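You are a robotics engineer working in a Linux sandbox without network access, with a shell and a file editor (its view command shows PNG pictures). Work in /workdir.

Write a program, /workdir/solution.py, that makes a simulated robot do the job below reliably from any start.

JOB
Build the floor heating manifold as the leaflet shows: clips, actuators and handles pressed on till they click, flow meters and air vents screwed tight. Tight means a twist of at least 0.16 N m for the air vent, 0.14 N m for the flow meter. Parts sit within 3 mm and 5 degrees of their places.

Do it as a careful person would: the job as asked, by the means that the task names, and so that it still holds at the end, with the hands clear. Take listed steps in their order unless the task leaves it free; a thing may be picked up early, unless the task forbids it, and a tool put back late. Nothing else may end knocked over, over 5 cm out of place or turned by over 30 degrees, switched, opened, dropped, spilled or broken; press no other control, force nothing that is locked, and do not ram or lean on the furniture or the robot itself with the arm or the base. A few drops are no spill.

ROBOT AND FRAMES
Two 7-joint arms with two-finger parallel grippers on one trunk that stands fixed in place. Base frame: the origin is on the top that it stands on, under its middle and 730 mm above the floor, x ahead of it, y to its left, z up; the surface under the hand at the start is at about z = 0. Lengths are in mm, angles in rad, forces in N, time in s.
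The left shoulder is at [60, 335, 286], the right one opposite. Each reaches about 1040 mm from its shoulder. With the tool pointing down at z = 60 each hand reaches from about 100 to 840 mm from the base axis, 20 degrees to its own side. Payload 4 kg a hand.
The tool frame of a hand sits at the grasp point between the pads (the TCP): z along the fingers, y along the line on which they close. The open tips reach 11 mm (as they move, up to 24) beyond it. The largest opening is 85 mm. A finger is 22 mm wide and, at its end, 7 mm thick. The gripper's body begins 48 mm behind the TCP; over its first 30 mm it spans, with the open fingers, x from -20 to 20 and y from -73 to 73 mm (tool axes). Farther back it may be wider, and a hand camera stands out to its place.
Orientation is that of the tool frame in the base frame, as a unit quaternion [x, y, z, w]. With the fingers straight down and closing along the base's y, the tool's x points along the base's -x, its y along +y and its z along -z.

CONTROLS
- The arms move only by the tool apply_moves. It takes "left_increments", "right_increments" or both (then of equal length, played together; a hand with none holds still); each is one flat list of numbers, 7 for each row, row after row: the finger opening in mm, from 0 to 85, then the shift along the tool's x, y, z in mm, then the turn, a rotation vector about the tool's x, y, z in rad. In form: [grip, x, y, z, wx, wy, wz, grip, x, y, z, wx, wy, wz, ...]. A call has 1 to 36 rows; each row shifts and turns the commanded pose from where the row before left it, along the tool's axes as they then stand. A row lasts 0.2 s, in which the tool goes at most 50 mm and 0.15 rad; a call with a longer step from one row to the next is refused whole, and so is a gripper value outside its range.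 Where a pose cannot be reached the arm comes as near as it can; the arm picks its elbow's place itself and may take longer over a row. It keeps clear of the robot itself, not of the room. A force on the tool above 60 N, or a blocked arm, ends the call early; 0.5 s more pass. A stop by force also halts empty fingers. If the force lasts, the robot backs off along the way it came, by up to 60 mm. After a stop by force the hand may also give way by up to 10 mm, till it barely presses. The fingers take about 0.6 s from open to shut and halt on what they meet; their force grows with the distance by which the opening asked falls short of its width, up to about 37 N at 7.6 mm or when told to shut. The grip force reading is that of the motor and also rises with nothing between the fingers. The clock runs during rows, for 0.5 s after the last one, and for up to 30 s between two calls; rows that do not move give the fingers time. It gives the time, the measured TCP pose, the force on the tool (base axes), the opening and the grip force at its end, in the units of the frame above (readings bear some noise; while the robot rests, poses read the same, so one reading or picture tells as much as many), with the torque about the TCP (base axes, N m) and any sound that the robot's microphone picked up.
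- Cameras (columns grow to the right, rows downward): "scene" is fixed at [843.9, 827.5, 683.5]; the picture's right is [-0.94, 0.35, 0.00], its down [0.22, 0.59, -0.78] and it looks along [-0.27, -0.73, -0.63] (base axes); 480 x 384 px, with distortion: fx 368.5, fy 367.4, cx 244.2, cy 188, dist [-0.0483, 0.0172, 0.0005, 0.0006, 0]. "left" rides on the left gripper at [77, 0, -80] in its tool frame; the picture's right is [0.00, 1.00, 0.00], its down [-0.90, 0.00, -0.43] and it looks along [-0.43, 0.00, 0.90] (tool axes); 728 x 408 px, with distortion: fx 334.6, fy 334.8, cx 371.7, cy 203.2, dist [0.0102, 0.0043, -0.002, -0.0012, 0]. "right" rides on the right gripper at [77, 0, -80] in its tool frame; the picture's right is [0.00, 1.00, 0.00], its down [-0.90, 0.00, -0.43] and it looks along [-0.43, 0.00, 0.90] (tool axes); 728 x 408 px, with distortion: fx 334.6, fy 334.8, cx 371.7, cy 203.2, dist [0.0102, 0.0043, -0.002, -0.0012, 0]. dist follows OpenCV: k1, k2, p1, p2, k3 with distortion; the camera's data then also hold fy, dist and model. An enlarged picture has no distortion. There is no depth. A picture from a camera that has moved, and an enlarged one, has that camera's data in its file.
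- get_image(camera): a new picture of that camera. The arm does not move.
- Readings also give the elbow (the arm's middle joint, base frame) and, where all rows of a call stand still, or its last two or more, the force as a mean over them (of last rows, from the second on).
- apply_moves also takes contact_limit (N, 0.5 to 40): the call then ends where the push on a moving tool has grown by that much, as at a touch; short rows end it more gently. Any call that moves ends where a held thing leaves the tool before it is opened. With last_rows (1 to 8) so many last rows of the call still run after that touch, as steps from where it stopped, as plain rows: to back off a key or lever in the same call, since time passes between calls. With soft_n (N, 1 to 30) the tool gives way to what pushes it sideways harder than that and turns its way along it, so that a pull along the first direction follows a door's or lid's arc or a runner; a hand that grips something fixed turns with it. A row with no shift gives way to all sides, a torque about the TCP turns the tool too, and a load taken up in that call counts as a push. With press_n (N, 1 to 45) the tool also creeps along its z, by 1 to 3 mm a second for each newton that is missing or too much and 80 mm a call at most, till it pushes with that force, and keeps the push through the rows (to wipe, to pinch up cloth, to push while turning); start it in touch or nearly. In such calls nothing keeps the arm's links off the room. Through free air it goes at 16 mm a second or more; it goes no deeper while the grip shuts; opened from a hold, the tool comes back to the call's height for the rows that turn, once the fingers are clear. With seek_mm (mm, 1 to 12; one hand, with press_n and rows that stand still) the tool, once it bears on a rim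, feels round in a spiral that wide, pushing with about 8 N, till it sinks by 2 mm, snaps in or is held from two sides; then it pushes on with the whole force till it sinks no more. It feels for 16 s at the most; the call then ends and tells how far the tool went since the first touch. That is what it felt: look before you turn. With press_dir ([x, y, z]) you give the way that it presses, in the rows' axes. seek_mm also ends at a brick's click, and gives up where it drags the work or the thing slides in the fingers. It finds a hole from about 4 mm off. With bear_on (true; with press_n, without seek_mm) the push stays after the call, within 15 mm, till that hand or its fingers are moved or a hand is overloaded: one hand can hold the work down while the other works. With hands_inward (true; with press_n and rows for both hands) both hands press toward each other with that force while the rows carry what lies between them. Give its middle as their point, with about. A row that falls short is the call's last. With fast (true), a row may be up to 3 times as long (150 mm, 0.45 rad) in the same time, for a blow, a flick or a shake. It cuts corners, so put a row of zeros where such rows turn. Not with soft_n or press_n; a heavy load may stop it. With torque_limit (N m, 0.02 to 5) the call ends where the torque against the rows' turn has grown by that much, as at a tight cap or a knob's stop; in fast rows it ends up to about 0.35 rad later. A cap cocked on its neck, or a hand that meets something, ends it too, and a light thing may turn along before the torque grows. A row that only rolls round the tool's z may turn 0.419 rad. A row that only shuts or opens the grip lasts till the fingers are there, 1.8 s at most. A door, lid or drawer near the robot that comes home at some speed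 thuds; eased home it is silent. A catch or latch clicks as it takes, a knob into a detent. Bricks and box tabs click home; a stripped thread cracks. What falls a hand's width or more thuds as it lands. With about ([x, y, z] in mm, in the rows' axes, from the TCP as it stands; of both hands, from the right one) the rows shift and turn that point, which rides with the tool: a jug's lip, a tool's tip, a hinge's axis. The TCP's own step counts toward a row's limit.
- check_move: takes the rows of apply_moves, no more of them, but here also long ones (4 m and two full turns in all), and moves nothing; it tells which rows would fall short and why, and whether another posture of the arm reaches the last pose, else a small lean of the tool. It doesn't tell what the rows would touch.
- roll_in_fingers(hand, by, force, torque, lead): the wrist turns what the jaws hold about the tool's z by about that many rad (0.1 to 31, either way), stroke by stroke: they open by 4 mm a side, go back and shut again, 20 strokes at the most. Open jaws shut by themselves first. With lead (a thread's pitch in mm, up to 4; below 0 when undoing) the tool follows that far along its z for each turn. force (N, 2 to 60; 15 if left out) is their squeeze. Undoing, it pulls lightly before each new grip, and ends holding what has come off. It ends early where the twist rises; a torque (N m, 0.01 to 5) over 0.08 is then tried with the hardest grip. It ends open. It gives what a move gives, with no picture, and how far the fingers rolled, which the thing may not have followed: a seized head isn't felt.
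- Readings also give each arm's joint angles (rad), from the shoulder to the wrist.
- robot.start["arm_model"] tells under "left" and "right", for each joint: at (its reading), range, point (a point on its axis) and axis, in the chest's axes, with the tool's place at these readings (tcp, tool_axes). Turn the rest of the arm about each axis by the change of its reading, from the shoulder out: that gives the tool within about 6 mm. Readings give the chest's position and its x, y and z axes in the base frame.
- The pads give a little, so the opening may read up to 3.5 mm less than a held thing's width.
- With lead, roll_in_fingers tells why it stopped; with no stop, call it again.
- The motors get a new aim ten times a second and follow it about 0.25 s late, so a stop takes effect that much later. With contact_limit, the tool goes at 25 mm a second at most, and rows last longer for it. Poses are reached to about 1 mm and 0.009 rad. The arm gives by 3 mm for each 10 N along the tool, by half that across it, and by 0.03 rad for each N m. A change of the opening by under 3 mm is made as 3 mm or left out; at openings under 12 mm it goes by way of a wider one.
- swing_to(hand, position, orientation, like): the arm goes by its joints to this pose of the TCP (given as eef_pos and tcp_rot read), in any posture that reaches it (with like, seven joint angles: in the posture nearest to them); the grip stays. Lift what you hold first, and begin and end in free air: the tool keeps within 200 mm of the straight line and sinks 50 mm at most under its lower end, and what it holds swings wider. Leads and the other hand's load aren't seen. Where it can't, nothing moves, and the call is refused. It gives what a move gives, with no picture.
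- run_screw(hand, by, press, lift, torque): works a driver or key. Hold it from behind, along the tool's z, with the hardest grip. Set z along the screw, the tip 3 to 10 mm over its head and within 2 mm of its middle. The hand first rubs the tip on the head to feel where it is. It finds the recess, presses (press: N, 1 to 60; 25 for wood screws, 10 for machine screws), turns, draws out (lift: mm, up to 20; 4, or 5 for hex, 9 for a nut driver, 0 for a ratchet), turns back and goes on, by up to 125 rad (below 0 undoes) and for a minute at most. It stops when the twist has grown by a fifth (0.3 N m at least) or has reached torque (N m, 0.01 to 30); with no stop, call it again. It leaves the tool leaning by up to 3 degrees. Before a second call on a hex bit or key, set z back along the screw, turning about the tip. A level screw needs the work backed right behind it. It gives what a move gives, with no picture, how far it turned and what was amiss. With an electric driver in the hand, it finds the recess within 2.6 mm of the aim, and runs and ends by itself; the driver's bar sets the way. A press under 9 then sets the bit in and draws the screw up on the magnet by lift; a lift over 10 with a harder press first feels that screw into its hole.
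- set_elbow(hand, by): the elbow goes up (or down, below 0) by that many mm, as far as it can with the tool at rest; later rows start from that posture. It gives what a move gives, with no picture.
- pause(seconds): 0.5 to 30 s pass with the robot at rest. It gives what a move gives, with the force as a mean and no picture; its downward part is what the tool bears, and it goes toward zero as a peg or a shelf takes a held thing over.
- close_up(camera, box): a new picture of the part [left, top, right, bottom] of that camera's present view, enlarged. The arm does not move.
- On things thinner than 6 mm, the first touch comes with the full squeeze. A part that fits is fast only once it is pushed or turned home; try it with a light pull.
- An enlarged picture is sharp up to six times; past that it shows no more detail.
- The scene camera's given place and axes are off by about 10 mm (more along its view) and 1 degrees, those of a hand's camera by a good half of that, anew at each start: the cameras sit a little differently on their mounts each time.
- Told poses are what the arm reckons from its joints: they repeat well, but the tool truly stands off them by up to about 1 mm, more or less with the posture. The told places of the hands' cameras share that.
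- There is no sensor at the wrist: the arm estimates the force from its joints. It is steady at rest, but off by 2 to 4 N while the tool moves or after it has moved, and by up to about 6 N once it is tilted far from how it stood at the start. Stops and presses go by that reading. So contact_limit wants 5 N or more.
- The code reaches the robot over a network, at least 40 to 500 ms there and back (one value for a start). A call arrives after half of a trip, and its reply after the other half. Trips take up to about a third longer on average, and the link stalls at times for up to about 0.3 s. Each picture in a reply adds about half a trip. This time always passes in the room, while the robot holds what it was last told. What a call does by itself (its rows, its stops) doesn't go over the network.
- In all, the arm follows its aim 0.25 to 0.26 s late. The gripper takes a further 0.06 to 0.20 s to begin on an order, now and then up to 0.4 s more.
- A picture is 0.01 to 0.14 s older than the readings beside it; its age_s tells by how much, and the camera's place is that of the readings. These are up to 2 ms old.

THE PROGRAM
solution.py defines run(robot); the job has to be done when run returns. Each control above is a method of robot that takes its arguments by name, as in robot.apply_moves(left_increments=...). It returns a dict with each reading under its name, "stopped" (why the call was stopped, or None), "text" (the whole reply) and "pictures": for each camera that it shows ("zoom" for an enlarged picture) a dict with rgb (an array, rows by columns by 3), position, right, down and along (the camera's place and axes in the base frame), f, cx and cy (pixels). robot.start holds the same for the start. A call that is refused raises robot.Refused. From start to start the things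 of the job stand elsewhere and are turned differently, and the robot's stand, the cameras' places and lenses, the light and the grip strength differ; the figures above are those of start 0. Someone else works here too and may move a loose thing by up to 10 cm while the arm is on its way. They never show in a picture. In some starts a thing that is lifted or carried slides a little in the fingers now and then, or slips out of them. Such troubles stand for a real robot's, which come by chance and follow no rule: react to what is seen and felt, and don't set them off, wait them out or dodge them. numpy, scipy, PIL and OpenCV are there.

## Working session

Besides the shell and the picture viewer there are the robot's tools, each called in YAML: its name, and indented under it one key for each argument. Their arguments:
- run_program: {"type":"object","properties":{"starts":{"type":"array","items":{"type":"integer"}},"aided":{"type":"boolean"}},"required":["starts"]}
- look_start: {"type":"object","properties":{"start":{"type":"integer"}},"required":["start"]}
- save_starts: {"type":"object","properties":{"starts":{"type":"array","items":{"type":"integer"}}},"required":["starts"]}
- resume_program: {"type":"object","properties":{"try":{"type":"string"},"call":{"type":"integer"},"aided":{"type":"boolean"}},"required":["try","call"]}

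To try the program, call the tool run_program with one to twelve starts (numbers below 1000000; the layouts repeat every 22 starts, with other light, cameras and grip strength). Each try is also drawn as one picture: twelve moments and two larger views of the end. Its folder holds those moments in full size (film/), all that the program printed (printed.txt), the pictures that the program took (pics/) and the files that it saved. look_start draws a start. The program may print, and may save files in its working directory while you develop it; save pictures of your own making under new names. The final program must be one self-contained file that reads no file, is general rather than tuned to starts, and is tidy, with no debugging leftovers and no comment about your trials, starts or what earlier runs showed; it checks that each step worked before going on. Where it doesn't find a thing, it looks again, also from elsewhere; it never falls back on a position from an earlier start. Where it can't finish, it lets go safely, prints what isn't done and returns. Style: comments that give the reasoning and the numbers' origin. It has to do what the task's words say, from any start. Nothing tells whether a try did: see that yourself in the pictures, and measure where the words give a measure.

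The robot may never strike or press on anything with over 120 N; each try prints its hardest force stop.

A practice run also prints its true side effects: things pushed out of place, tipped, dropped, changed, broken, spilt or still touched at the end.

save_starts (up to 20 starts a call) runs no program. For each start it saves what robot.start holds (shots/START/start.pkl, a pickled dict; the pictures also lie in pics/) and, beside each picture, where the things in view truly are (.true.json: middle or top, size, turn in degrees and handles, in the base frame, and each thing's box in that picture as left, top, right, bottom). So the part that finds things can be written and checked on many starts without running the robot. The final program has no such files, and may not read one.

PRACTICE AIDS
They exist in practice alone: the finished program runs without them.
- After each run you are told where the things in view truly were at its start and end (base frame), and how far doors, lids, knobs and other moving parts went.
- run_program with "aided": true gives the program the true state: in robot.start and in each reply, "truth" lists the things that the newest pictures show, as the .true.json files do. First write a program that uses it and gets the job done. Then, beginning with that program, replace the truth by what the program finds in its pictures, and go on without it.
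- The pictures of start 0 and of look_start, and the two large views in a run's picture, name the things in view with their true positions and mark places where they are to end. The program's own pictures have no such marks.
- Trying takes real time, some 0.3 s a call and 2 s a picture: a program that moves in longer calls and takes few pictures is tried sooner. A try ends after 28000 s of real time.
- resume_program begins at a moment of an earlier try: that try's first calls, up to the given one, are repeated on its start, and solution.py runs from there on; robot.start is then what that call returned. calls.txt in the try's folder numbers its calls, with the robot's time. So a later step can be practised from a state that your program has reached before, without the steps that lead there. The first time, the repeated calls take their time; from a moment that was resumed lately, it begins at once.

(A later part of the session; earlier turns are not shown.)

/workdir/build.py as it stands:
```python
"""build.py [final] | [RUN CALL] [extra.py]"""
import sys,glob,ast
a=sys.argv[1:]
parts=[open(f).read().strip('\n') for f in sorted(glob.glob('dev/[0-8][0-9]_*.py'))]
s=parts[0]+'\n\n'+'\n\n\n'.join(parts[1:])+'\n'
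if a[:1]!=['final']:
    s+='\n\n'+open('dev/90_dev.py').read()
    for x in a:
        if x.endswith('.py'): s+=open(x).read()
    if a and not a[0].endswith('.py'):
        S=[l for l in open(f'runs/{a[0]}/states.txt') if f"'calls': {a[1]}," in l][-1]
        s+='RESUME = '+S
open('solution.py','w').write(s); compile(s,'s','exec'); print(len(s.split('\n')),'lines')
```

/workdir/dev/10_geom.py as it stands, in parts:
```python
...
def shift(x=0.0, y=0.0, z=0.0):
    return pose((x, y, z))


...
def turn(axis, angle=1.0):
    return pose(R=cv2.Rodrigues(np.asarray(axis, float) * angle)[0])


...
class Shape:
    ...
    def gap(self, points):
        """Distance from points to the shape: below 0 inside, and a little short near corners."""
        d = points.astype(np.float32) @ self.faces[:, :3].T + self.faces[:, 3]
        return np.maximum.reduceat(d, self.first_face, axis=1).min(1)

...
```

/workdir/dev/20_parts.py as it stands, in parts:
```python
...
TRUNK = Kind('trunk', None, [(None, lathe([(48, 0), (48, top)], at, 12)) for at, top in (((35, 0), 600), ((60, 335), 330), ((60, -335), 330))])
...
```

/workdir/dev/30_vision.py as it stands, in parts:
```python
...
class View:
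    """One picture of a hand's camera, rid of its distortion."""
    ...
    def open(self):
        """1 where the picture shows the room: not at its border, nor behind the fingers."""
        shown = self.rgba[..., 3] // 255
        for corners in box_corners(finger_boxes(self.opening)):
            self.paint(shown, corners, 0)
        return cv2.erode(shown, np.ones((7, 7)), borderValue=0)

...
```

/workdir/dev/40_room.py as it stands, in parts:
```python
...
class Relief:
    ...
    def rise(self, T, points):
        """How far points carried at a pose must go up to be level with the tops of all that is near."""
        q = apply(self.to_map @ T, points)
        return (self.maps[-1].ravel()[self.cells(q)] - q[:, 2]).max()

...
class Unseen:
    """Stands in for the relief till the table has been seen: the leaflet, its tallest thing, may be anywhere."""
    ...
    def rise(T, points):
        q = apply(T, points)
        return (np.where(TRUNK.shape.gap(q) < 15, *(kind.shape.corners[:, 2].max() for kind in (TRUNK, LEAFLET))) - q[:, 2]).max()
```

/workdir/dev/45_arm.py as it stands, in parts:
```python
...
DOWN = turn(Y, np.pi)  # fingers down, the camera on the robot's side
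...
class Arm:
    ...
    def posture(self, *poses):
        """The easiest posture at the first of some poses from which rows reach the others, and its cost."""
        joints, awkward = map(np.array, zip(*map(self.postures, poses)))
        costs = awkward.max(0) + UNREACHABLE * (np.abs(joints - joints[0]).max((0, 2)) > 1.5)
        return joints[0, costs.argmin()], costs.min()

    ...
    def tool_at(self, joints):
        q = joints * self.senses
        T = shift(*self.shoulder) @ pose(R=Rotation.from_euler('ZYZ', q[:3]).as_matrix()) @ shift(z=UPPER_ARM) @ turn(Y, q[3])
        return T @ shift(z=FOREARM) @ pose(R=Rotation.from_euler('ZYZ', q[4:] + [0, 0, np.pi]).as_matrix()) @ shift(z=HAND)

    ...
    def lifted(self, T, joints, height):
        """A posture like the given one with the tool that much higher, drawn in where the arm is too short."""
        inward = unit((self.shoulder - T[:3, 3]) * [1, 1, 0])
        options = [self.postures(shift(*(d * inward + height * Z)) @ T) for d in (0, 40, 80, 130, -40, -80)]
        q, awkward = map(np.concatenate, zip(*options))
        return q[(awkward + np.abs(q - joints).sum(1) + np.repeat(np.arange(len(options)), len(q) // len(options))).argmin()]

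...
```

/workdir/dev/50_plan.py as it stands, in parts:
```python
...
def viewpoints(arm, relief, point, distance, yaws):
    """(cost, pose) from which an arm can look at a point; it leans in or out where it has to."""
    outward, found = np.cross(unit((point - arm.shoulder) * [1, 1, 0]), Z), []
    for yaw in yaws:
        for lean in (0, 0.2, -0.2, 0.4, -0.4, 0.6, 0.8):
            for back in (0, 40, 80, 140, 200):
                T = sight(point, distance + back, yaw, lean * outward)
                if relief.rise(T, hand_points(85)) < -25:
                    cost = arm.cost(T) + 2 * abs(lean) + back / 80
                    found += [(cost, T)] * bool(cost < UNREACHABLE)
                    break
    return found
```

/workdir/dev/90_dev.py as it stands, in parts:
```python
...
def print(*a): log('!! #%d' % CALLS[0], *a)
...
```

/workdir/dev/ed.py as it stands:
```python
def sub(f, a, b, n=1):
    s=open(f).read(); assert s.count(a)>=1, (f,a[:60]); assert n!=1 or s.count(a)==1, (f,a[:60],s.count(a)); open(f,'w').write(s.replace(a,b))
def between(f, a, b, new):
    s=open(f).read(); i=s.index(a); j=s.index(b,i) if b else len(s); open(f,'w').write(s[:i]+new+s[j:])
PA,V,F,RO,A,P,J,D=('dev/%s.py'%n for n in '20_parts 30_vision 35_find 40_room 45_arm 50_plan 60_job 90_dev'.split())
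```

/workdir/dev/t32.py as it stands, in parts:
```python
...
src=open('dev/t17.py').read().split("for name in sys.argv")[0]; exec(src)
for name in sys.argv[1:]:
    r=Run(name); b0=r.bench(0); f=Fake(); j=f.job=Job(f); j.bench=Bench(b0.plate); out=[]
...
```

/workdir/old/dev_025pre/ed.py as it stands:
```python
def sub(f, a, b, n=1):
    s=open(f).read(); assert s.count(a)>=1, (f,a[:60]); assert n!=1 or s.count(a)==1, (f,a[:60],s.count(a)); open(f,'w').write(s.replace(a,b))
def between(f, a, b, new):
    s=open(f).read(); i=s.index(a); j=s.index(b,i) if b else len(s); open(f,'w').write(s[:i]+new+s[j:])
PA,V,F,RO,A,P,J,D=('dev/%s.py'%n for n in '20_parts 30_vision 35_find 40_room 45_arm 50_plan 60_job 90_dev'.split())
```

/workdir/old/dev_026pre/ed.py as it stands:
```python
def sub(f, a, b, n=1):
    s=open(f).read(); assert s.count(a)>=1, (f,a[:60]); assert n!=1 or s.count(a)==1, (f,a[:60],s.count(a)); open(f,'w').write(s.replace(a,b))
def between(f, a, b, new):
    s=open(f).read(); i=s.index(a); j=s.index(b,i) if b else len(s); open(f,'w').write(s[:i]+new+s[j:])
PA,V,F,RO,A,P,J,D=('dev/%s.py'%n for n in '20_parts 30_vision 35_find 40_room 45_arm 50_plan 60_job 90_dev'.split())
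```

```bash
cd /workdir && python3 - <<'E'
exec(open('dev/ed.py').read())
between(A,"    def route(self, relief, T, goal):","            legs = [[self.tool_at(q)",'''    def route(self, relief, T, goal):
        """Postures that lead to a goal: directly, or up, over and down, or else by way of the open air ahead of
        the shoulder; and the tool's poses on each leg."""
        points, ends = self.points, ((self.aim, self.joints), (T, goal))
        ahead = self.posture(shift(420, 300 * self.sign, 340) @ turn(Z, self.sign * np.pi / 2) @ DOWN)[0]
        ahead[4:] = (self.joints[4:] + goal[4:]) / 2
        for by_way_of, more in itertools.product(([], [ahead]), (-np.inf, 8, 40, 90, 160, 250)):
            level = max(self.aim[2, 3], T[2, 3]) + more
            up, down = ([self.lifted(W, q, level - W[2, 3])] if level > W[2, 3] + 10 else [] for W, q in ends)
            route = [self.joints, *up, *by_way_of, *down, goal]
''')
E
sed -n '/def route/,/no free way/p' dev/45_arm.py; OMP_NUM_THREADS=1 python3 dev/t32.py 025_start6; (OMP_NUM_THREADS=1 python3 dev/t17.py 025_start6 024_start17 > /tmp/a.txt 2>&1 & OMP_NUM_THREADS=1 python3 dev/t17.py 024_start13 024_start19 > /tmp/b.txt 2>&1; wait); cat /tmp/a.txt /tmp/b.txt
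```

```text
    def route(self, relief, T, goal):
        """Postures that lead to a goal: directly, or up, over and down, or else by way of the open air ahead of
        the shoulder; and the tool's poses on each leg."""
        points, ends = self.points, ((self.aim, self.joints), (T, goal))
        ahead = self.posture(shift(420, 300 * self.sign, 340) @ turn(Z, self.sign * np.pi / 2) @ DOWN)[0]
        ahead[4:] = (self.joints[4:] + goal[4:]) / 2
        for by_way_of, more in itertools.product(([], [ahead]), (-np.inf, 8, 40, 90, 160, 250)):
            level = max(self.aim[2, 3], T[2, 3]) + more
            up, down = ([self.lifted(W, q, level - W[2, 3])] if level > W[2, 3] + 10 else [] for W, q in ends)
            route = [self.joints, *up, *by_way_of, *down, goal]
            legs = [[self.tool_at(q) for q in np.linspace(a, b, int(np.abs(a - b).max() / 0.02) + 2)] for a, b in zip(route, route[1:])]
            rises = [relief.rise(W, points) for leg in legs for W in leg[::2]] + [relief.rise(T, points)]
            if max(rises) < max(-12, rises[0] + 3, rises[-1] + 3):
                return route, legs
        raise Stuck('there is no free way')
025_start6 ok [610. 376. 323.] [186. -46. 317.] [(-360, -20, 'there is no free way'), (-330, 110, 'there is no free way'), (-560, 110, 'there is no free way')]
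flow meter at -25 mm on the flow bar: there is no way to take the flow meter
flow meter at -25 mm on the flow bar: there is no way to take the flow meter
flow meter at -25 mm on the flow bar: there is no way to take the flow meter
flow meter at -25 mm on the flow bar: there is no way to take the flow meter
flow meter at -25 mm on the flow bar: there is no way to take the flow meter
flow meter at -25 mm on the flow bar: there is no way to take the flow meter
flow meter at -25 mm on the flow bar: there is no way to take the flow meter
flow meter at -25 mm on the flow bar: there is no way to take the flow meter
flow meter at -25 mm on the flow bar: there is no way to take the flow meter
flow meter at -25 mm on the flow bar: there is no way to take the flow meter
flow meter at -25 mm on the flow bar: there is no way to take the flow meter
flow meter at -25 mm on the flow bar: there is no way to take the flow meter
flow meter at -25 mm on the flow bar: gave up flow meter at -25 mm on the flow bar
025_start6 rows 2498 loaded 657 z pct [ 51.  68.  95. 124. 138.] over manifold 247 off mat 21 low ok 12 12 swings 0 awk 0.8 66s
024_start17 rows 4282 loaded 1704 z pct [ 52.  77. 105. 130. 150.] over manifold 566 off mat 45 low ok 33 33 swings 0 awk 2.0 78s
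024_start13 rows 4656 loaded 1807 z pct [ 48.  68. 101. 128. 150.] over manifold 565 off mat 46 low ok 37 37 swings 0 awk 0.9 96s
024_start19 rows 4742 loaded 1813 z pct [ 48.  64. 100. 129. 150.] over manifold 565 off mat 48 low ok 39 39 swings 0 awk 1.4 102s
```

```bash
cd /workdir && grep "^!!\|LEFT\|take . flow meter\|^== end\|GAVE" runs/019_start6/log.txt | cut -c1-170 | head -40; grep -A1 "^survey" runs/025_start6/log.txt | tail -1 | tr ';' '\n'
```

```text
!! #193 clip at 110 mm on the return bar: a move was stopped: stopped in row 29 (right hand): the held thing left the tool; the commanded pose is now the measured one
  take l flow meter[247.6 -99.9  26.3] t96 q0.78 w16/32 c3.2 lean 45 z 43.4
  take l flow meter[260.8  -0.9  43. ] t0 q0.55 w16/34 c0.3 lean 0 z 62.0
!! #282 flow meter at 75 mm on the flow bar: the flow meter is not where it was
  take l flow meter[256.5  -3.1  43. ] t0 q0.71 w16/34 c0.3 lean 0 z 62.0
  take l flow meter[ 439.3 -230.4   11.3] t96 q0.77 w56/72 c3.3 lean 35 z 30.7
  take l flow meter[261.9  -0.8  26.3] t96 q0.83 w16/32 c3.4 lean -29 z 44.4
  take l flow meter[240.   39.7  43. ] t0 q0.55 w16/34 c0.3 lean 0 z 62.0
  take l flow meter[ 380.3 -133.4   26.3] t96 q0.76 w56/72 c2.6 lean 21 z 43.8
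  take l flow meter[258.3   1.2  26.3] t96 q0.78 w16/32 c3.0 lean 59 z 40.5
  take l flow meter[259.6  -0.3  43. ] t0 q0.55 w16/34 c0.3 lean 0 z 62.0
  take r flow meter[ 126.3 -256.2   11.3] t96 q0.77 w25/41 c3.0 lean 17 z 34.2
  take l flow meter[   0.1 -177.3   26.3] t96 q0.81 w16/32 c2.9 lean -40 z 43.7
  take l flow meter[240.2  38.1  43. ] t0 q0.55 w16/34 c0.3 lean 0 z 62.0
!! #500 air vent at 145 mm on the flow bar: the air vent slipped out of the fingers
!! #521 air vent at 145 mm on the flow bar: a swing was refused: it found no way there; nothing moved
!! #522 air vent at 145 mm on the flow bar: a swing was refused: it found no way there; nothing moved
!! #523 air vent at 145 mm on the flow bar: a swing was refused: it found no way there; nothing moved
!! #523 GAVE UP air vent at 145 mm on the flow bar: gave up
== end #524 cpu 131 pics 135 {'apply_moves': 2567, 'sim': 1606, 'get_image': 121, 'close_up': 95, 'swing_to': 33, 'roll_in_fingers': 1209} 350 MB
  clip[-257.3 -185.3   24. ] t90 q0.64
 clip[-333.6 -127.4   24. ] t89 q0.59
 clip[-465.2 -134.    15.8] t91 q0.51
 clip[-415.2 -114.8   29. ] t0 q0.49
 flow meter[248.2 -99.6  26.3] t96 q0.70
 flow meter[ 126.8 -256.8    7.5] t92 q0.70
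 flow meter[ 381.4 -136.4   24.3] t97 q0.69
 flow meter[ 440.  -230.2   11.3] t96 q0.65
 air vent[375.6 -54.1  30. ] t89 q0.69
 air vent[188.5 -74.5  30. ] t90 q0.59
 actuator[-413.6  -34.8   34. ] t89 q0.71
 actuator[-218.8   20.    34. ] t89 q0.69
 actuator[-277.   -48.1   34. ] t90 q0.69
 actuator[-248.3  188.7   19. ] t89 q0.53
 red handle[-458.2 -224.9   16.9] t24 q0.71
 blue handle[-391.9 -224.    23.5] t89 q0.75
 red thermometer[ 314.4 -188.9   36.9] t0 q0.60
 red thermometer[-523.7  247.1   12.4] t51 q0.38
 blue thermometer[ 245.3 -189.    37.1] t0 q0.61
```

look_start:
  start: 6

```text
clock: 0.0
left_eef_pos: [425.3, 174.9, 316.2]
left_tcp_rot: [0.0, 1.0, 0.0, 0.0]
left_contact_force: [0.0, 0.0, 0.0]
left_ft_torque: [0.0, 0.0, 0.0]
left_opening: 85.2
left_grasp_force: 0.1
left_joint angles: [-0.033, 0.264, -0.564, 1.567, 0.143, 1.353, 2.595]
left_elbow: [166.0, 340.1, 693.0]
right_eef_pos: [499.1, -335.2, 244.5]
right_tcp_rot: [0.0, 1.0, 0.0, 0.001]
right_contact_force: [0.0, 0.0, 0.0]
right_ft_torque: [0.0, 0.0, 0.0]
right_opening: 85.2
right_grasp_force: 0.1
right_joint angles: [-0.534, 0.478, -0.78, 1.595, 0.353, 1.213, 2.827]
right_elbow: [220.0, -433.0, 661.2]
chest position: [-0.2, -0.0, 285.7]
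chest axes: [[1.0, 0.0, 0.0], [0.0, 1.0, 0.0], [0.0, 0.0, 1.0]]
pictures: runs/026_start6/pics/000_scene.png, runs/026_start6/pics/000_right.png, runs/026_start6/pics/000_left.png
```

```bash
cd /workdir && cat > /tmp/dbg.py <<'E'
src=open('dev/t32.py').read()
src=src.replace("for name in sys.argv[1:]:","""_route=Arm.route
def route(a,rel,T,goal):
    try: return _route(a,rel,T,goal)
    except Stuck:
        print(a.side,a.aim[:3,3].round(),a.joints,'%.0f'%rel.rise(a.aim,a.points),'->',T[:3,3].round(),goal,'%.0f'%rel.rise(T,a.points)); 
        print('   ',[(W[:3,3].round().tolist(),round(float(rel.rise(W,a.points)))) for W in (a.tool_at(q) for q in np.linspace(a.joints,goal,9))]); raise
Arm.route=route
for name in sys.argv[1:]:""")
exec(src)
E
OMP_NUM_THREADS=1 python3 /tmp/dbg.py 025_start6
```

```text
right [ 115. -144.  296.] [-0.41  0.54 -2.33  2.1   0.39  1.44  0.61] -223 -> [ 266. -121.  296.] [-0.68  0.18 -1.68  1.9   0.19  1.27 -0.27] -232
    [([115.0, -144.0, 296.0], -223), ([125.0, -137.0, 294.0], 235), ([138.0, -131.0, 293.0], 174), ([153.0, -125.0, 291.0], -213), ([171.0, -120.0, 290.0], -261), ([191.0, -117.0, 290.0], -216), ([214.0, -116.0, 291.0], -216), ([239.0, -117.0, 293.0], -221), ([266.0, -121.0, 296.0], -232)]
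right [ 174. -120.  233.] [-0.71  0.2  -1.98  2.18  0.21  1.05 -2.16] -207 -> [  70. -132.  269.] [-0.84  0.27 -2.56  2.17  0.16  1.2   2.13] -243
    [([174.0, -120.0, 233.0], -207), ([160.0, -119.0, 237.0], -165), ([146.0, -118.0, 242.0], -215), ([132.0, -118.0, 246.0], -175), ([119.0, -119.0, 251.0], 225), ([106.0, -121.0, 255.0], 272), ([94.0, -124.0, 260.0], 216), ([82.0, -128.0, 265.0], 291), ([70.0, -132.0, 269.0], -243)]
right [ 151. -511.  216.] [-1.98  0.44 -1.35  2.09  0.35  1.39 -1.93] -187 -> [-110. -161.  216.] [ 1.39  0.23 -1.12  2.08  0.19  1.17 -0.26] -136
    [([151.0, -511.0, 216.0], -187), ([220.0, -458.0, 216.0], -187), ([261.0, -380.0, 215.0], -155), ([266.0, -291.0, 214.0], -159), ([233.0, -205.0, 214.0], -168), ([166.0, -140.0, 214.0], -129), ([76.0, -107.0, 214.0], 364), ([-21.0, -114.0, 215.0], 337), ([-110.0, -161.0, 216.0], -136)]
025_start6 ok [610. 376. 323.] [186. -46. 317.] [(-360, -20, 'there is no free way'), (-330, 110, 'there is no free way'), (-560, 110, 'there is no free way')]
```

```bash
cd /workdir && cp old/dev_026pre/45_arm.py dev/45_arm.py && python3 - <<'E'
exec(open('dev/ed.py').read())
sub(P,"""                    cost = arm.cost(T) + 2 * abs(lean) + back / 80
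""","""                    cramped = max(130 - TRUNK.shape.gap(T[None, :3, 3])[0], 0)  # the camera swings 100 mm wide as the hand turns
                    cost = arm.cost(T) + 2 * abs(lean) + back / 80 + cramped / 15
""")
E
OMP_NUM_THREADS=1 python3 /tmp/dbg.py 025_start6
```

```text
right [ 151. -511.  216.] [-0.18  0.26  0.96  2.09 -0.07  1.28 -1.16] -187 -> [-110. -161.  216.] [ 1.39  0.23 -1.12  2.08  0.19  1.17 -0.26] -136
    [([151.0, -511.0, 216.0], -187), ([215.0, -460.0, 207.0], -176), ([254.0, -385.0, 200.0], -133), ([261.0, -299.0, 196.0], -136), ([231.0, -215.0, 194.0], -142), ([167.0, -148.0, 195.0], -110), ([80.0, -113.0, 199.0], 376), ([-19.0, -116.0, 206.0], 351), ([-110.0, -161.0, 216.0], -136)]
025_start6 ok [610. 376. 323.] [211. -27. 310.] [(-560, 110, 'there is no free way')]
```

```bash
cd /workdir && python3 build.py && cp -r dev old/dev_027
```

```text
2247 lines
```

run_program:
  starts: [20,21,22,23,24,25,26,27,28,29]

```text
start 20: the program ran to its end; ended at 2163 s after 762 calls; force stops 0; side effects: none; picture: runs/027_start20/film.png
truly, at the start (base frame, mm): flow bar middle [582.0, 40.0, 52.0], turned 90.0 degrees; dial thermometer middle [642.0, 383.0, 36.0], turned 90.0 degrees; return bar middle [648.0, 40.0, 52.0], turned 90.0 degrees; dial thermometer middle [642.0, 313.0, 36.0], turned 90.0 degrees; saddle clip middle [586.0, -300.0, 24.0], turned 88.0 degrees; saddle clip middle [568.0, -247.0, 29.0], turned 90.0 degrees; saddle clip middle [523.0, -384.0, 17.0], turned -36.0 degrees; saddle clip middle [603.0, -375.0, 21.0], turned -27.0 degrees; flow meter middle [452.0, 272.0, 26.0], turned 66.0 degrees; flow meter middle [525.0, 436.0, 26.0], turned 165.0 degrees; flow meter middle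 [317.0, 305.0, 11.0], turned 35.0 degrees; flow meter middle [395.0, 455.0, 26.0], turned 113.0 degrees; air vent middle [550.0, 305.0, 30.0], turned -36.0 degrees; air vent middle [566.0, 368.0, 30.0], turned -128.0 degrees; loop actuator middle [440.0, -145.0, 34.0], turned -135.0 degrees; loop actuator middle [485.0, -302.0, 40.0], turned 90.0 degrees
truly, at the end (base frame, mm): flow bar middle [406.0, 40.0, 63.0], turned 90.0 degrees; dial thermometer middle [408.0, -75.0, 96.0], turned 97.0 degrees; return bar middle [503.0, 42.0, 63.0], turned 90.0 degrees; dial thermometer middle [503.0, -75.0, 96.0], turned 89.0 degrees; saddle clip middle [406.0, 178.0, 69.0], turned -91.0 degrees; saddle clip middle [406.0, -42.0, 69.0], turned 90.0 degrees; saddle clip middle [502.0, 178.0, 69.0], turned -90.0 degrees; saddle clip middle [502.0, -42.0, 69.0], turned -90.0 degrees; flow meter middle [406.0, 143.0, 109.0], turned 90.0 degrees; flow meter middle [406.0, 93.0, 109.0], turned -145.0 degrees; flow meter middle [407.0, -7.0, 109.0], turned -82.0 degrees; flow meter middle [406.0, 43.0, 109.0], turned -90.0 degrees; air vent middle [406.0, 213.0, 106.0], turned 74.0 degrees; air vent middle [502.0, 214.0, 106.0], turned -147.0 degrees; loop actuator middle [502.0, 144.0, 106.0], turned -82.0 degrees; loop actuator middle [502.0, 94.0, 106.0], turned 98.0 degrees

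start 21: the program ran to its end; ended at 244 s after 81 calls; force stops 0; side effects: mf actuator1 is still touched; picture: runs/027_start21/film.png
truly, at the start (base frame, mm): flow bar middle [511.0, -29.0, 52.0], turned 45.0 degrees; dial thermometer middle [795.0, 170.0, 36.0], turned 45.0 degrees; return bar middle [558.0, -76.0, 52.0], turned 45.0 degrees; dial thermometer middle [746.0, 121.0, 36.0], turned 45.0 degrees; saddle clip middle [416.0, -299.0, 14.0], turned -45.0 degrees; saddle clip middle [149.0, -342.0, 9.0], turned -137.0 degrees; saddle clip middle [290.0, -423.0, 14.0], turned -64.0 degrees; saddle clip middle [290.0, -239.0, 24.0], turned 102.0 degrees; flow meter middle [521.0, 257.0, 26.0], turned -20.0 degrees; flow meter middle [646.0, 268.0, 26.0], turned -139.0 degrees; flow meter middle [636.0, 213.0, 26.0], turned 51.0 degrees; flow meter middle [608.0, 336.0, 26.0], turned -90.0 degrees; air vent middle [558.0, 290.0, 30.0], turned -98.0 degrees; air vent middle [731.0, 338.0, 30.0], turned -134.0 degrees; loop actuator middle [289.0, -110.0, 34.0], turned 180.0 degrees; loop actuator middle [200.0, -203.0, 40.0], turned 45.0 degrees
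truly, at the end (base frame, mm): flow bar middle [511.0, -29.0, 52.0], turned 45.0 degrees; dial thermometer middle [795.0, 170.0, 36.0], turned 45.0 degrees; return bar middle [558.0, -76.0, 52.0], turned 45.0 degrees; dial thermometer middle [746.0, 121.0, 36.0], turned 45.0 degrees; saddle clip middle [416.0, -299.0, 14.0], turned -45.0 degrees; saddle clip middle [149.0, -342.0, 9.0], turned -137.0 degrees; saddle clip middle [290.0, -423.0, 14.0], turned -64.0 degrees; saddle clip middle [290.0, -239.0, 24.0], turned 102.0 degrees; flow meter middle [521.0, 257.0, 26.0], turned -20.0 degrees; flow meter middle [646.0, 268.0, 26.0], turned -139.0 degrees; flow meter middle [636.0, 213.0, 26.0], turned 51.0 degrees; flow meter middle [608.0, 336.0, 26.0], turned -90.0 degrees; air vent middle [558.0, 290.0, 30.0], turned -98.0 degrees; air vent middle [731.0, 338.0, 30.0], turned -134.0 degrees; loop actuator middle [379.0, -561.0, 312.0], turned -64.0 degrees; loop actuator middle [200.0, -203.0, 40.0], turned 45.0 degrees

start 22: the program ran to its end; ended at 2567 s after 859 calls; force stops 0; side effects: none; picture: runs/027_start22/film.png
truly, at the start (base frame, mm): flow bar middle [582.0, 40.0, 52.0], turned 90.0 degrees; dial thermometer middle [642.0, 383.0, 36.0], turned 90.0 degrees; return bar middle [648.0, 40.0, 52.0], turned 90.0 degrees; dial thermometer middle [642.0, 313.0, 36.0], turned 90.0 degrees; saddle clip middle [623.0, -399.0, 22.0], turned 18.0 degrees; saddle clip middle [692.0, -389.0, 9.0], turned 155.0 degrees; saddle clip middle [593.0, -297.0, 24.0], turned -21.0 degrees; saddle clip middle [672.0, -190.0, 24.0], turned 29.0 degrees; flow meter middle [333.0, 303.0, 11.0], turned 172.0 degrees; flow meter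 middle [508.0, 519.0, 11.0], turned -48.0 degrees; flow meter middle [421.0, 269.0, 26.0], turned -43.0 degrees; flow meter middle [413.0, 416.0, 26.0], turned -175.0 degrees; air vent middle [554.0, 279.0, 30.0], turned -159.0 degrees; air vent middle [477.0, 402.0, 30.0], turned -158.0 degrees; loop actuator middle [485.0, -222.0, 40.0], turned 90.0 degrees; loop actuator middle [497.0, -414.0, 19.0], turned -87.0 degrees
truly, at the end (base frame, mm): flow bar middle [406.0, 41.0, 63.0], turned 90.0 degrees; dial thermometer middle [406.0, -74.0, 96.0], turned 99.0 degrees; return bar middle [502.0, 42.0, 63.0], turned 90.0 degrees; dial thermometer middle [503.0, -74.0, 96.0], turned 83.0 degrees; saddle clip middle [503.0, 178.0, 69.0], turned -90.0 degrees; saddle clip middle [503.0, -42.0, 69.0], turned -90.0 degrees; saddle clip middle [407.0, -42.0, 69.0], turned -90.0 degrees; saddle clip middle [407.0, 178.0, 69.0], turned 90.0 degrees; flow meter middle [406.0, 44.0, 109.0], turned 16.0 degrees; flow meter middle [406.0, 144.0, 109.0], turned 27.0 degrees; flow meter middle [406.0, -6.0, 109.0], turned -173.0 degrees; flow meter middle [406.0, 94.0, 109.0], turned -46.0 degrees; air vent middle [406.0, 214.0, 106.0], turned 106.0 degrees; air vent middle [502.0, 214.0, 106.0], turned 78.0 degrees; loop actuator middle [502.0, 94.0, 106.0], turned 83.0 degrees; loop actuator middle [502.0, -6.0, 106.0], turned 22.0 degrees

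start 23: the program ran to its end; ended at 2240 s after 814 calls; force stops 0; side effects: none; picture: runs/027_start23/film.png
truly, at the start (base frame, mm): flow bar middle [582.0, 40.0, 52.0], turned 90.0 degrees; dial thermometer middle [642.0, 383.0, 36.0], turned 90.0 degrees; return bar middle [648.0, 40.0, 52.0], turned 90.0 degrees; dial thermometer middle [642.0, 313.0, 36.0], turned 90.0 degrees; saddle clip middle [600.0, -190.0, 24.0], turned -29.0 degrees; saddle clip middle [676.0, -411.0, 14.0], turned -22.0 degrees; saddle clip middle [621.0, -296.0, 24.0], turned 172.0 degrees; saddle clip middle [571.0, -251.0, 24.0], turned -102.0 degrees; flow meter middle [552.0, 311.0, 26.0], turned -91.0 degrees; flow meter middle [639.0, 441.0, 26.0], turned -21.0 degrees; flow meter middle [468.0, 250.0, 28.0], turned 100.0 degrees; flow meter middle [581.0, 435.0, 26.0], turned 81.0 degrees; air vent middle [529.0, 256.0, 30.0], turned -135.0 degrees; air vent middle [511.0, 369.0, 30.0], turned 59.0 degrees; loop actuator middle [395.0, -139.0, 34.0], turned 74.0 degrees; loop actuator middle [477.0, -353.0, 34.0], turned 92.0 degrees
truly, at the end (base frame, mm): flow bar middle [406.0, 41.0, 63.0], turned 90.0 degrees; dial thermometer middle [406.0, -75.0, 96.0], turned 97.0 degrees; return bar middle [503.0, 41.0, 63.0], turned 90.0 degrees; dial thermometer middle [503.0, -75.0, 96.0], turned 85.0 degrees; saddle clip middle [406.0, -42.0, 69.0], turned -90.0 degrees; saddle clip middle [502.0, 178.0, 69.0], turned -90.0 degrees; saddle clip middle [406.0, 178.0, 69.0], turned -90.0 degrees; saddle clip middle [502.0, -42.0, 69.0], turned -90.0 degrees; flow meter middle [406.0, -6.0, 109.0], turned 105.0 degrees; flow meter middle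 [406.0, 44.0, 109.0], turned -41.0 degrees; flow meter middle [406.0, 144.0, 109.0], turned 43.0 degrees; flow meter middle [406.0, 94.0, 109.0], turned 82.0 degrees; air vent middle [406.0, 214.0, 106.0], turned 91.0 degrees; air vent middle [502.0, 213.0, 106.0], turned 151.0 degrees; loop actuator middle [502.0, 93.0, 106.0], turned -143.0 degrees; loop actuator middle [502.0, 43.0, 106.0], turned 82.0 degrees

start 24: the program ran to its end; ended at 1368 s after 509 calls; force stops 0; side effects: none; picture: runs/027_start24/film.png
truly, at the start (base frame, mm): flow bar middle [582.0, 40.0, 52.0], turned 90.0 degrees; dial thermometer middle [642.0, 383.0, 36.0], turned 90.0 degrees; return bar middle [648.0, 40.0, 52.0], turned 90.0 degrees; dial thermometer middle [642.0, 313.0, 36.0], turned 90.0 degrees; saddle clip middle [598.0, -205.0, 24.0], turned 101.0 degrees; saddle clip middle [568.0, -247.0, 29.0], turned 90.0 degrees; saddle clip middle [665.0, -281.0, 24.0], turned 27.0 degrees; saddle clip middle [597.0, -365.0, 24.0], turned -79.0 degrees; flow meter middle [626.0, 254.0, 26.0], turned -111.0 degrees; flow meter middle [566.0, 385.0, 26.0], turned -34.0 degrees; flow meter middle [526.0, 263.0, 26.0], turned -5.0 degrees; flow meter middle [427.0, 407.0, 26.0], turned 119.0 degrees; air vent middle [433.0, 258.0, 30.0], turned -117.0 degrees; air vent middle [379.0, 416.0, 30.0], turned -57.0 degrees; loop actuator middle [300.0, -239.0, 19.0], turned 178.0 degrees; loop actuator middle [456.0, -150.0, 34.0], turned -177.0 degrees
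truly, at the end (base frame, mm): flow bar middle [406.0, 41.0, 63.0], turned 90.0 degrees; dial thermometer middle [642.0, 383.0, 36.0], turned 90.0 degrees; return bar middle [502.0, 42.0, 63.0], turned 90.0 degrees; dial thermometer middle [642.0, 313.0, 36.0], turned 90.0 degrees; saddle clip middle [406.0, 178.0, 69.0], turned -90.0 degrees; saddle clip middle [406.0, -42.0, 69.0], turned 90.0 degrees; saddle clip middle [502.0, 178.0, 69.0], turned -90.0 degrees; saddle clip middle [502.0, -42.0, 69.0], turned -90.0 degrees; flow meter middle [440.0, 88.0, 30.0], turned 153.0 degrees; flow meter middle [406.0, 94.0, 109.0], turned 90.0 degrees; flow meter middle [406.0, 144.0, 109.0], turned 53.0 degrees; flow meter middle [406.0, 44.0, 109.0], turned -62.0 degrees; air vent middle [393.0, 309.0, 40.0], turned -55.0 degrees; air vent middle [379.0, 416.0, 30.0], turned -57.0 degrees; loop actuator middle [300.0, -239.0, 19.0], turned 178.0 degrees; loop actuator middle [454.0, -212.0, 40.0], turned -44.0 degrees

start 25: the program ran to its end; ended at 2131 s after 784 calls; force stops 0; side effects: mf meter4 on the floor; picture: runs/027_start25/film.png
truly, at the start (base frame, mm): flow bar middle [582.0, 40.0, 52.0], turned 90.0 degrees; dial thermometer middle [642.0, 383.0, 36.0], turned 90.0 degrees; return bar middle [648.0, 40.0, 52.0], turned 90.0 degrees; dial thermometer middle [642.0, 313.0, 36.0], turned 90.0 degrees; saddle clip middle [568.0, -197.0, 29.0], turned 90.0 degrees; saddle clip middle [672.0, -393.0, 17.0], turned -90.0 degrees; saddle clip middle [555.0, -247.0, 24.0], turned 64.0 degrees; saddle clip middle [525.0, -409.0, 14.0], turned -153.0 degrees; flow meter middle [392.0, 506.0, 11.0], turned -53.0 degrees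; flow meter middle [380.0, 424.0, 26.0], turned 147.0 degrees; flow meter middle [556.0, 320.0, 26.0], turned 136.0 degrees; flow meter middle [623.0, 427.0, 26.0], turned -81.0 degrees; air vent middle [226.0, 337.0, 15.0], turned 167.0 degrees; air vent middle [495.0, 443.0, 30.0], turned -112.0 degrees; loop actuator middle [468.0, -295.0, 34.0], turned 152.0 degrees; loop actuator middle [442.0, -151.0, 34.0], turned 160.0 degrees
truly, at the end (base frame, mm): flow bar middle [406.0, 41.0, 63.0], turned 90.0 degrees; dial thermometer middle [642.0, 383.0, 36.0], turned 90.0 degrees; return bar middle [503.0, 41.0, 63.0], turned 90.0 degrees; dial thermometer middle [642.0, 313.0, 36.0], turned 90.0 degrees; saddle clip middle [406.0, -42.0, 69.0], turned 90.0 degrees; saddle clip middle [502.0, -42.0, 69.0], turned 90.0 degrees; saddle clip middle [406.0, 178.0, 69.0], turned 90.0 degrees; saddle clip middle [502.0, 178.0, 69.0], turned 90.0 degrees; flow meter middle [406.0, 43.0, 109.0], turned 64.0 degrees; flow meter middle [406.0, 93.0, 109.0], turned 20.0 degrees; flow meter middle [406.0, 143.0, 109.0], turned 75.0 degrees; flow meter middle [745.0, 665.0, -719.0], turned 174.0 degrees; air vent middle [226.0, 337.0, 15.0], turned 167.0 degrees; air vent middle [495.0, 443.0, 30.0], turned -112.0 degrees; loop actuator middle [468.0, -295.0, 34.0], turned 152.0 degrees; loop actuator middle [455.0, -211.0, 40.0], turned 38.0 degrees

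start 26: the program ran to its end; ended at 2268 s after 826 calls; force stops 0; side effects: none; picture: runs/027_start26/film.png
truly, at the start (base frame, mm): flow bar middle [582.0, 40.0, 52.0], turned 90.0 degrees; dial thermometer middle [642.0, 383.0, 36.0], turned 90.0 degrees; return bar middle [648.0, 40.0, 52.0], turned 90.0 degrees; dial thermometer middle [642.0, 313.0, 36.0], turned 90.0 degrees; saddle clip middle [617.0, -292.0, 24.0], turned 83.0 degrees; saddle clip middle [682.0, -289.0, 21.0], turned 53.0 degrees; saddle clip middle [528.0, -310.0, 24.0], turned -132.0 degrees; saddle clip middle [538.0, -400.0, 22.0], turned 174.0 degrees; flow meter middle [561.0, 324.0, 26.0], turned 150.0 degrees; flow meter middle [423.0, 324.0, 26.0], turned -24.0 degrees; flow meter middle [652.0, 255.0, 26.0], turned -55.0 degrees; flow meter middle [364.0, 348.0, 23.0], turned -106.0 degrees; air vent middle [543.0, 274.0, 30.0], turned -168.0 degrees; air vent middle [473.0, 330.0, 30.0], turned -96.0 degrees; loop actuator middle [472.0, -210.0, 34.0], turned 122.0 degrees; loop actuator middle [415.0, -154.0, 34.0], turned 33.0 degrees
truly, at the end (base frame, mm): flow bar middle [406.0, 42.0, 63.0], turned 90.0 degrees; dial thermometer middle [406.0, -73.0, 96.0], turned 86.0 degrees; return bar middle [502.0, 41.0, 63.0], turned 90.0 degrees; dial thermometer middle [502.0, -75.0, 96.0], turned 90.0 degrees; saddle clip middle [406.0, 178.0, 69.0], turned -90.0 degrees; saddle clip middle [502.0, -42.0, 69.0], turned -90.0 degrees; saddle clip middle [406.0, -42.0, 69.0], turned -90.0 degrees; saddle clip middle [502.0, 178.0, 69.0], turned 90.0 degrees; flow meter middle [406.0, 94.0, 109.0], turned 123.0 degrees; flow meter middle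 [406.0, 44.0, 109.0], turned 103.0 degrees; flow meter middle [406.0, -6.0, 109.0], turned 159.0 degrees; flow meter middle [406.0, 144.0, 109.0], turned 120.0 degrees; air vent middle [406.0, 214.0, 106.0], turned 114.0 degrees; air vent middle [502.0, 214.0, 106.0], turned 87.0 degrees; loop actuator middle [502.0, -6.0, 106.0], turned -66.0 degrees; loop actuator middle [502.0, 144.0, 106.0], turned -76.0 degrees

start 27: the program ran to its end; ended at 3953 s after 1877 calls; force stops 0; side effects: mf handle blue is still touched; picture: runs/027_start27/film.png
truly, at the start (base frame, mm): flow bar middle [582.0, 40.0, 52.0], turned 90.0 degrees; dial thermometer middle [642.0, 383.0, 36.0], turned 90.0 degrees; return bar middle [648.0, 40.0, 52.0], turned 90.0 degrees; dial thermometer middle [642.0, 313.0, 36.0], turned 90.0 degrees; saddle clip middle [613.0, -195.0, 24.0], turned 2.0 degrees; saddle clip middle [554.0, -354.0, 24.0], turned 36.0 degrees; saddle clip middle [627.0, -340.0, 24.0], turned -156.0 degrees; saddle clip middle [668.0, -404.0, 9.0], turned -169.0 degrees; flow meter middle [518.0, 299.0, 26.0], turned -178.0 degrees; flow meter middle [430.0, 449.0, 26.0], turned 74.0 degrees; flow meter middle [453.0, 263.0, 26.0], turned -11.0 degrees; flow meter middle [374.0, 374.0, 26.0], turned 60.0 degrees; air vent middle [629.0, 257.0, 30.0], turned -127.0 degrees; air vent middle [557.0, 432.0, 30.0], turned 95.0 degrees; loop actuator middle [395.0, -213.0, 34.0], turned -79.0 degrees; loop actuator middle [464.0, -231.0, 34.0], turned 81.0 degrees
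truly, at the end (base frame, mm): flow bar middle [407.0, 41.0, 63.0], turned 90.0 degrees; dial thermometer middle [642.0, 383.0, 36.0], turned 90.0 degrees; return bar middle [503.0, 41.0, 63.0], turned 90.0 degrees; dial thermometer middle [642.0, 313.0, 36.0], turned 90.0 degrees; saddle clip middle [502.0, -42.0, 69.0], turned -90.0 degrees; saddle clip middle [406.0, 178.0, 69.0], turned -90.0 degrees; saddle clip middle [406.0, -42.0, 69.0], turned -90.0 degrees; saddle clip middle [502.0, 178.0, 69.0], turned -90.0 degrees; flow meter middle [407.0, -6.0, 109.0], turned -83.0 degrees; flow meter middle [406.0, 144.0, 109.0], turned 106.0 degrees; flow meter middle [407.0, 44.0, 109.0], turned 88.0 degrees; flow meter middle [407.0, 94.0, 109.0], turned -99.0 degrees; air vent middle [502.0, 214.0, 106.0], turned 64.0 degrees; air vent middle [406.0, 214.0, 106.0], turned -132.0 degrees; loop actuator middle [503.0, -6.0, 106.0], turned -19.0 degrees; loop actuator middle [503.0, 144.0, 106.0], turned -70.0 degrees

start 28: the program ran to its end; ended at 454 s after 195 calls; force stops 0; side effects: none; picture: runs/027_start28/film.png
truly, at the start (base frame, mm): flow bar middle [511.0, -29.0, 52.0], turned 45.0 degrees; dial thermometer middle [795.0, 170.0, 36.0], turned 45.0 degrees; return bar middle [558.0, -76.0, 52.0], turned 45.0 degrees; dial thermometer middle [746.0, 121.0, 36.0], turned 45.0 degrees; saddle clip middle [388.0, -233.0, 24.0], turned 65.0 degrees; saddle clip middle [205.0, -343.0, 17.0], turned -128.0 degrees; saddle clip middle [294.0, -246.0, 24.0], turned 78.0 degrees; saddle clip middle [227.0, -293.0, 29.0], turned 45.0 degrees; flow meter middle [685.0, 186.0, 26.0], turned 150.0 degrees; flow meter middle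 [913.0, 229.0, 11.0], turned 162.0 degrees; flow meter middle [710.0, -10.0, 11.0], turned -38.0 degrees; flow meter middle [805.0, 255.0, 26.0], turned 84.0 degrees; air vent middle [626.0, 161.0, 30.0], turned 150.0 degrees; air vent middle [743.0, 308.0, 30.0], turned 81.0 degrees; loop actuator middle [278.0, -150.0, 34.0], turned -155.0 degrees; loop actuator middle [172.0, -237.0, 34.0], turned 160.0 degrees
truly, at the end (base frame, mm): flow bar middle [386.0, 95.0, 63.0], turned 45.0 degrees; dial thermometer middle [796.0, 170.0, 36.0], turned 45.0 degrees; return bar middle [454.0, 27.0, 63.0], turned 45.0 degrees; dial thermometer middle [746.0, 121.0, 36.0], turned 45.0 degrees; saddle clip middle [388.0, -233.0, 24.0], turned 75.0 degrees; saddle clip middle [142.0, -408.0, 14.0], turned -42.0 degrees; saddle clip middle [294.0, -246.0, 24.0], turned 86.0 degrees; saddle clip middle [227.0, -294.0, 29.0], turned 45.0 degrees; flow meter middle [685.0, 186.0, 26.0], turned 149.0 degrees; flow meter middle [913.0, 229.0, 11.0], turned 162.0 degrees; flow meter middle [710.0, -10.0, 11.0], turned -38.0 degrees; flow meter middle [803.0, 256.0, 26.0], turned 141.0 degrees; air vent middle [623.0, 265.0, 30.0], turned 168.0 degrees; air vent middle [743.0, 308.0, 30.0], turned 82.0 degrees; loop actuator middle [278.0, -150.0, 34.0], turned -155.0 degrees; loop actuator middle [172.0, -237.0, 34.0], turned 160.0 degrees

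start 29: the program ran to its end; ended at 2327 s after 796 calls; force stops 0; side effects: none; picture: runs/027_start29/film.png
truly, at the start (base frame, mm): flow bar middle [582.0, -10.0, 52.0], turned 90.0 degrees; dial thermometer middle [642.0, 333.0, 36.0], turned 90.0 degrees; return bar middle [648.0, -10.0, 52.0], turned 90.0 degrees; dial thermometer middle [642.0, 263.0, 36.0], turned 90.0 degrees; saddle clip middle [692.0, -376.0, 20.0], turned 3.0 degrees; saddle clip middle [668.0, -254.0, 24.0], turned -32.0 degrees; saddle clip middle [568.0, -347.0, 29.0], turned 90.0 degrees; saddle clip middle [605.0, -403.0, 24.0], turned 142.0 degrees; flow meter middle [522.0, 226.0, 26.0], turned 20.0 degrees; flow meter middle [371.0, 327.0, 26.0], turned -110.0 degrees; flow meter middle [445.0, 427.0, 21.0], turned 111.0 degrees; flow meter middle [492.0, 387.0, 26.0], turned 23.0 degrees; air vent middle [419.0, 253.0, 30.0], turned -58.0 degrees; air vent middle [553.0, 306.0, 30.0], turned 23.0 degrees; loop actuator middle [371.0, -280.0, 34.0], turned -24.0 degrees; loop actuator middle [443.0, -196.0, 34.0], turned 146.0 degrees
truly, at the end (base frame, mm): flow bar middle [406.0, -9.0, 63.0], turned 90.0 degrees; dial thermometer middle [406.0, -126.0, 96.0], turned 86.0 degrees; return bar middle [502.0, -9.0, 63.0], turned 90.0 degrees; dial thermometer middle [502.0, -124.0, 96.0], turned 98.0 degrees; saddle clip middle [406.0, 129.0, 69.0], turned -90.0 degrees; saddle clip middle [502.0, -92.0, 69.0], turned -90.0 degrees; saddle clip middle [406.0, -91.0, 69.0], turned 90.0 degrees; saddle clip middle [502.0, 128.0, 69.0], turned -90.0 degrees; flow meter middle [406.0, -57.0, 109.0], turned -108.0 degrees; flow meter middle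 [406.0, 43.0, 109.0], turned 78.0 degrees; flow meter middle [406.0, -7.0, 109.0], turned 42.0 degrees; flow meter middle [406.0, 93.0, 109.0], turned -82.0 degrees; air vent middle [502.0, 164.0, 106.0], turned -119.0 degrees; air vent middle [406.0, 163.0, 106.0], turned 124.0 degrees; loop actuator middle [502.0, -56.0, 106.0], turned -61.0 degrees; loop actuator middle [502.0, 94.0, 106.0], turned -98.0 degrees
```

```bash
cd /workdir; for s in 20 21 22 23 24 25 26 27 28 29; do echo "== $s"; grep "^!!\|^LEFT\|hardest press\|leant\|File\|Error" runs/027_start$s/log.txt | cut -c1-150 | awk '{k=$0; sub(/^!! #[0-9]+ /,"",k); if(k==p){n++} else {if(n)print "     x"n; print; n=0}; p=k} END{if(n)print "     x"n}' | head -32; done
```

```text
== 20
!! #464 air vent at 145 mm on the return bar: the air vent is not where it was
LEFT []
== 21
   #66 apply r {} [-232.4  -18.9   44.8] F [ 2.1  0.2 -1.4] Mz -0.27 w 37.4 the right forearm leant on something, up to 14 N
!! #67 clearing: there is no free way
     x11
!! #78 GAVE UP clearing: gave up
LEFT ['clip at -110 mm on the flow bar', 'clip at 110 mm on the flow bar', 'clip at -110 mm on the return bar', 'clip at 110 mm on the return bar', 'f
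== 22
!! #268 clip at 110 mm on the return bar: the clip slipped out of the fingers
!! #691 actuator at -75 mm on the return bar: the actuator slipped out of the fingers
LEFT []
== 23
!! #506 air vent at 145 mm on the return bar: the air vent slipped out of the fingers
!! #558 actuator at 75 mm on the return bar: the actuator slipped out of the fingers
LEFT []
== 24
!! #187 clip at 110 mm on the flow bar: the clip is not where it was
!! #491 flow meter at -75 mm on the flow bar: the flow meter does not go tight
!! #492 flow meter at -75 mm on the flow bar: the flow meter slipped out of the fingers
!! #500 flow meter at -75 mm on the flow bar: there is no free way
     x9
!! #509 GAVE UP flow meter at -75 mm on the flow bar: gave up
LEFT ['flow meter at -75 mm on the flow bar', 'air vent at 145 mm on the flow bar', 'air vent at 145 mm on the return bar', 'actuator at 75 mm on the 
== 25
!! #175 clip at 110 mm on the flow bar: the clip slipped out of the fingers
!! #367 flow meter at 75 mm on the flow bar: the flow meter slipped out of the fingers
!! #451 flow meter at -25 mm on the flow bar: the flow meter slipped out of the fingers
!! #783 GAVE UP no flow meter is to be found
LEFT ['flow meter at -75 mm on the flow bar', 'air vent at 145 mm on the flow bar', 'air vent at 145 mm on the return bar', 'actuator at 75 mm on the 
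== 26
LEFT []
== 27
!! #379 flow meter at -25 mm on the flow bar: the flow meter slipped out of the fingers
!! #518 air vent at 145 mm on the flow bar: the air vent does not find its seat
!! #520 air vent at 145 mm on the flow bar: the air vent slipped out of the fingers
!! #745 actuator at -75 mm on the return bar: the actuator slipped out of the fingers
!! #792 actuator at -75 mm on the return bar: the actuator is not where it was
!! #945 red handle at -193 mm on the flow bar: no red handle could be stood up
     x6
  File "solution.py", line 2236, in run
  File "solution.py", line 2243, in EXTRA
  File "solution.py", line 2096, in work
  File "solution.py", line 2081, in persist
  File "solution.py", line 2096, in <lambda>
  File "solution.py", line 2170, in g
  File "solution.py", line 1870, in fetch
  File "solution.py", line 1886, in shift_part
  File "solution.py", line 2170, in g
  File "solution.py", line 1783, in put_down
  File "solution.py", line 1593, in hover
  File "solution.py", line 1120, in fly
  File "solution.py", line 1197, in follow
  File "solution.py", line 1205, in trace
  File "solution.py", line 1234, in play
  File "solution.py", line 2147, in call
== 28
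!! #68 clearing: a flight fell short
!! #136 clip at -110 mm on the flow bar: a flight fell short
     x3
!! #151 clip at -110 mm on the flow bar: a move fell short
!! #155 clip at -110 mm on the flow bar: a flight fell short
!! #156 clip at -110 mm on the flow bar: a move fell short
!! #160 clip at -110 mm on the flow bar: a flight fell short
!! #161 clip at -110 mm on the flow bar: a move fell short
!! #165 clip at -110 mm on the flow bar: a flight fell short
!! #166 clip at -110 mm on the flow bar: a move fell short
!! #170 clip at -110 mm on the flow bar: a flight fell short
!! #170 GAVE UP clip at -110 mm on the flow bar: gave up
LEFT ['clip at -110 mm on the flow bar', 'clip at 110 mm on the flow bar', 'clip at -110 mm on the return bar', 'clip at 110 mm on the return bar', 'f
== 29
!! #354 flow meter at -75 mm on the flow bar: there is no free way
!! #411 flow meter at -75 mm on the flow bar: the flow meter does not find its seat
LEFT []
```

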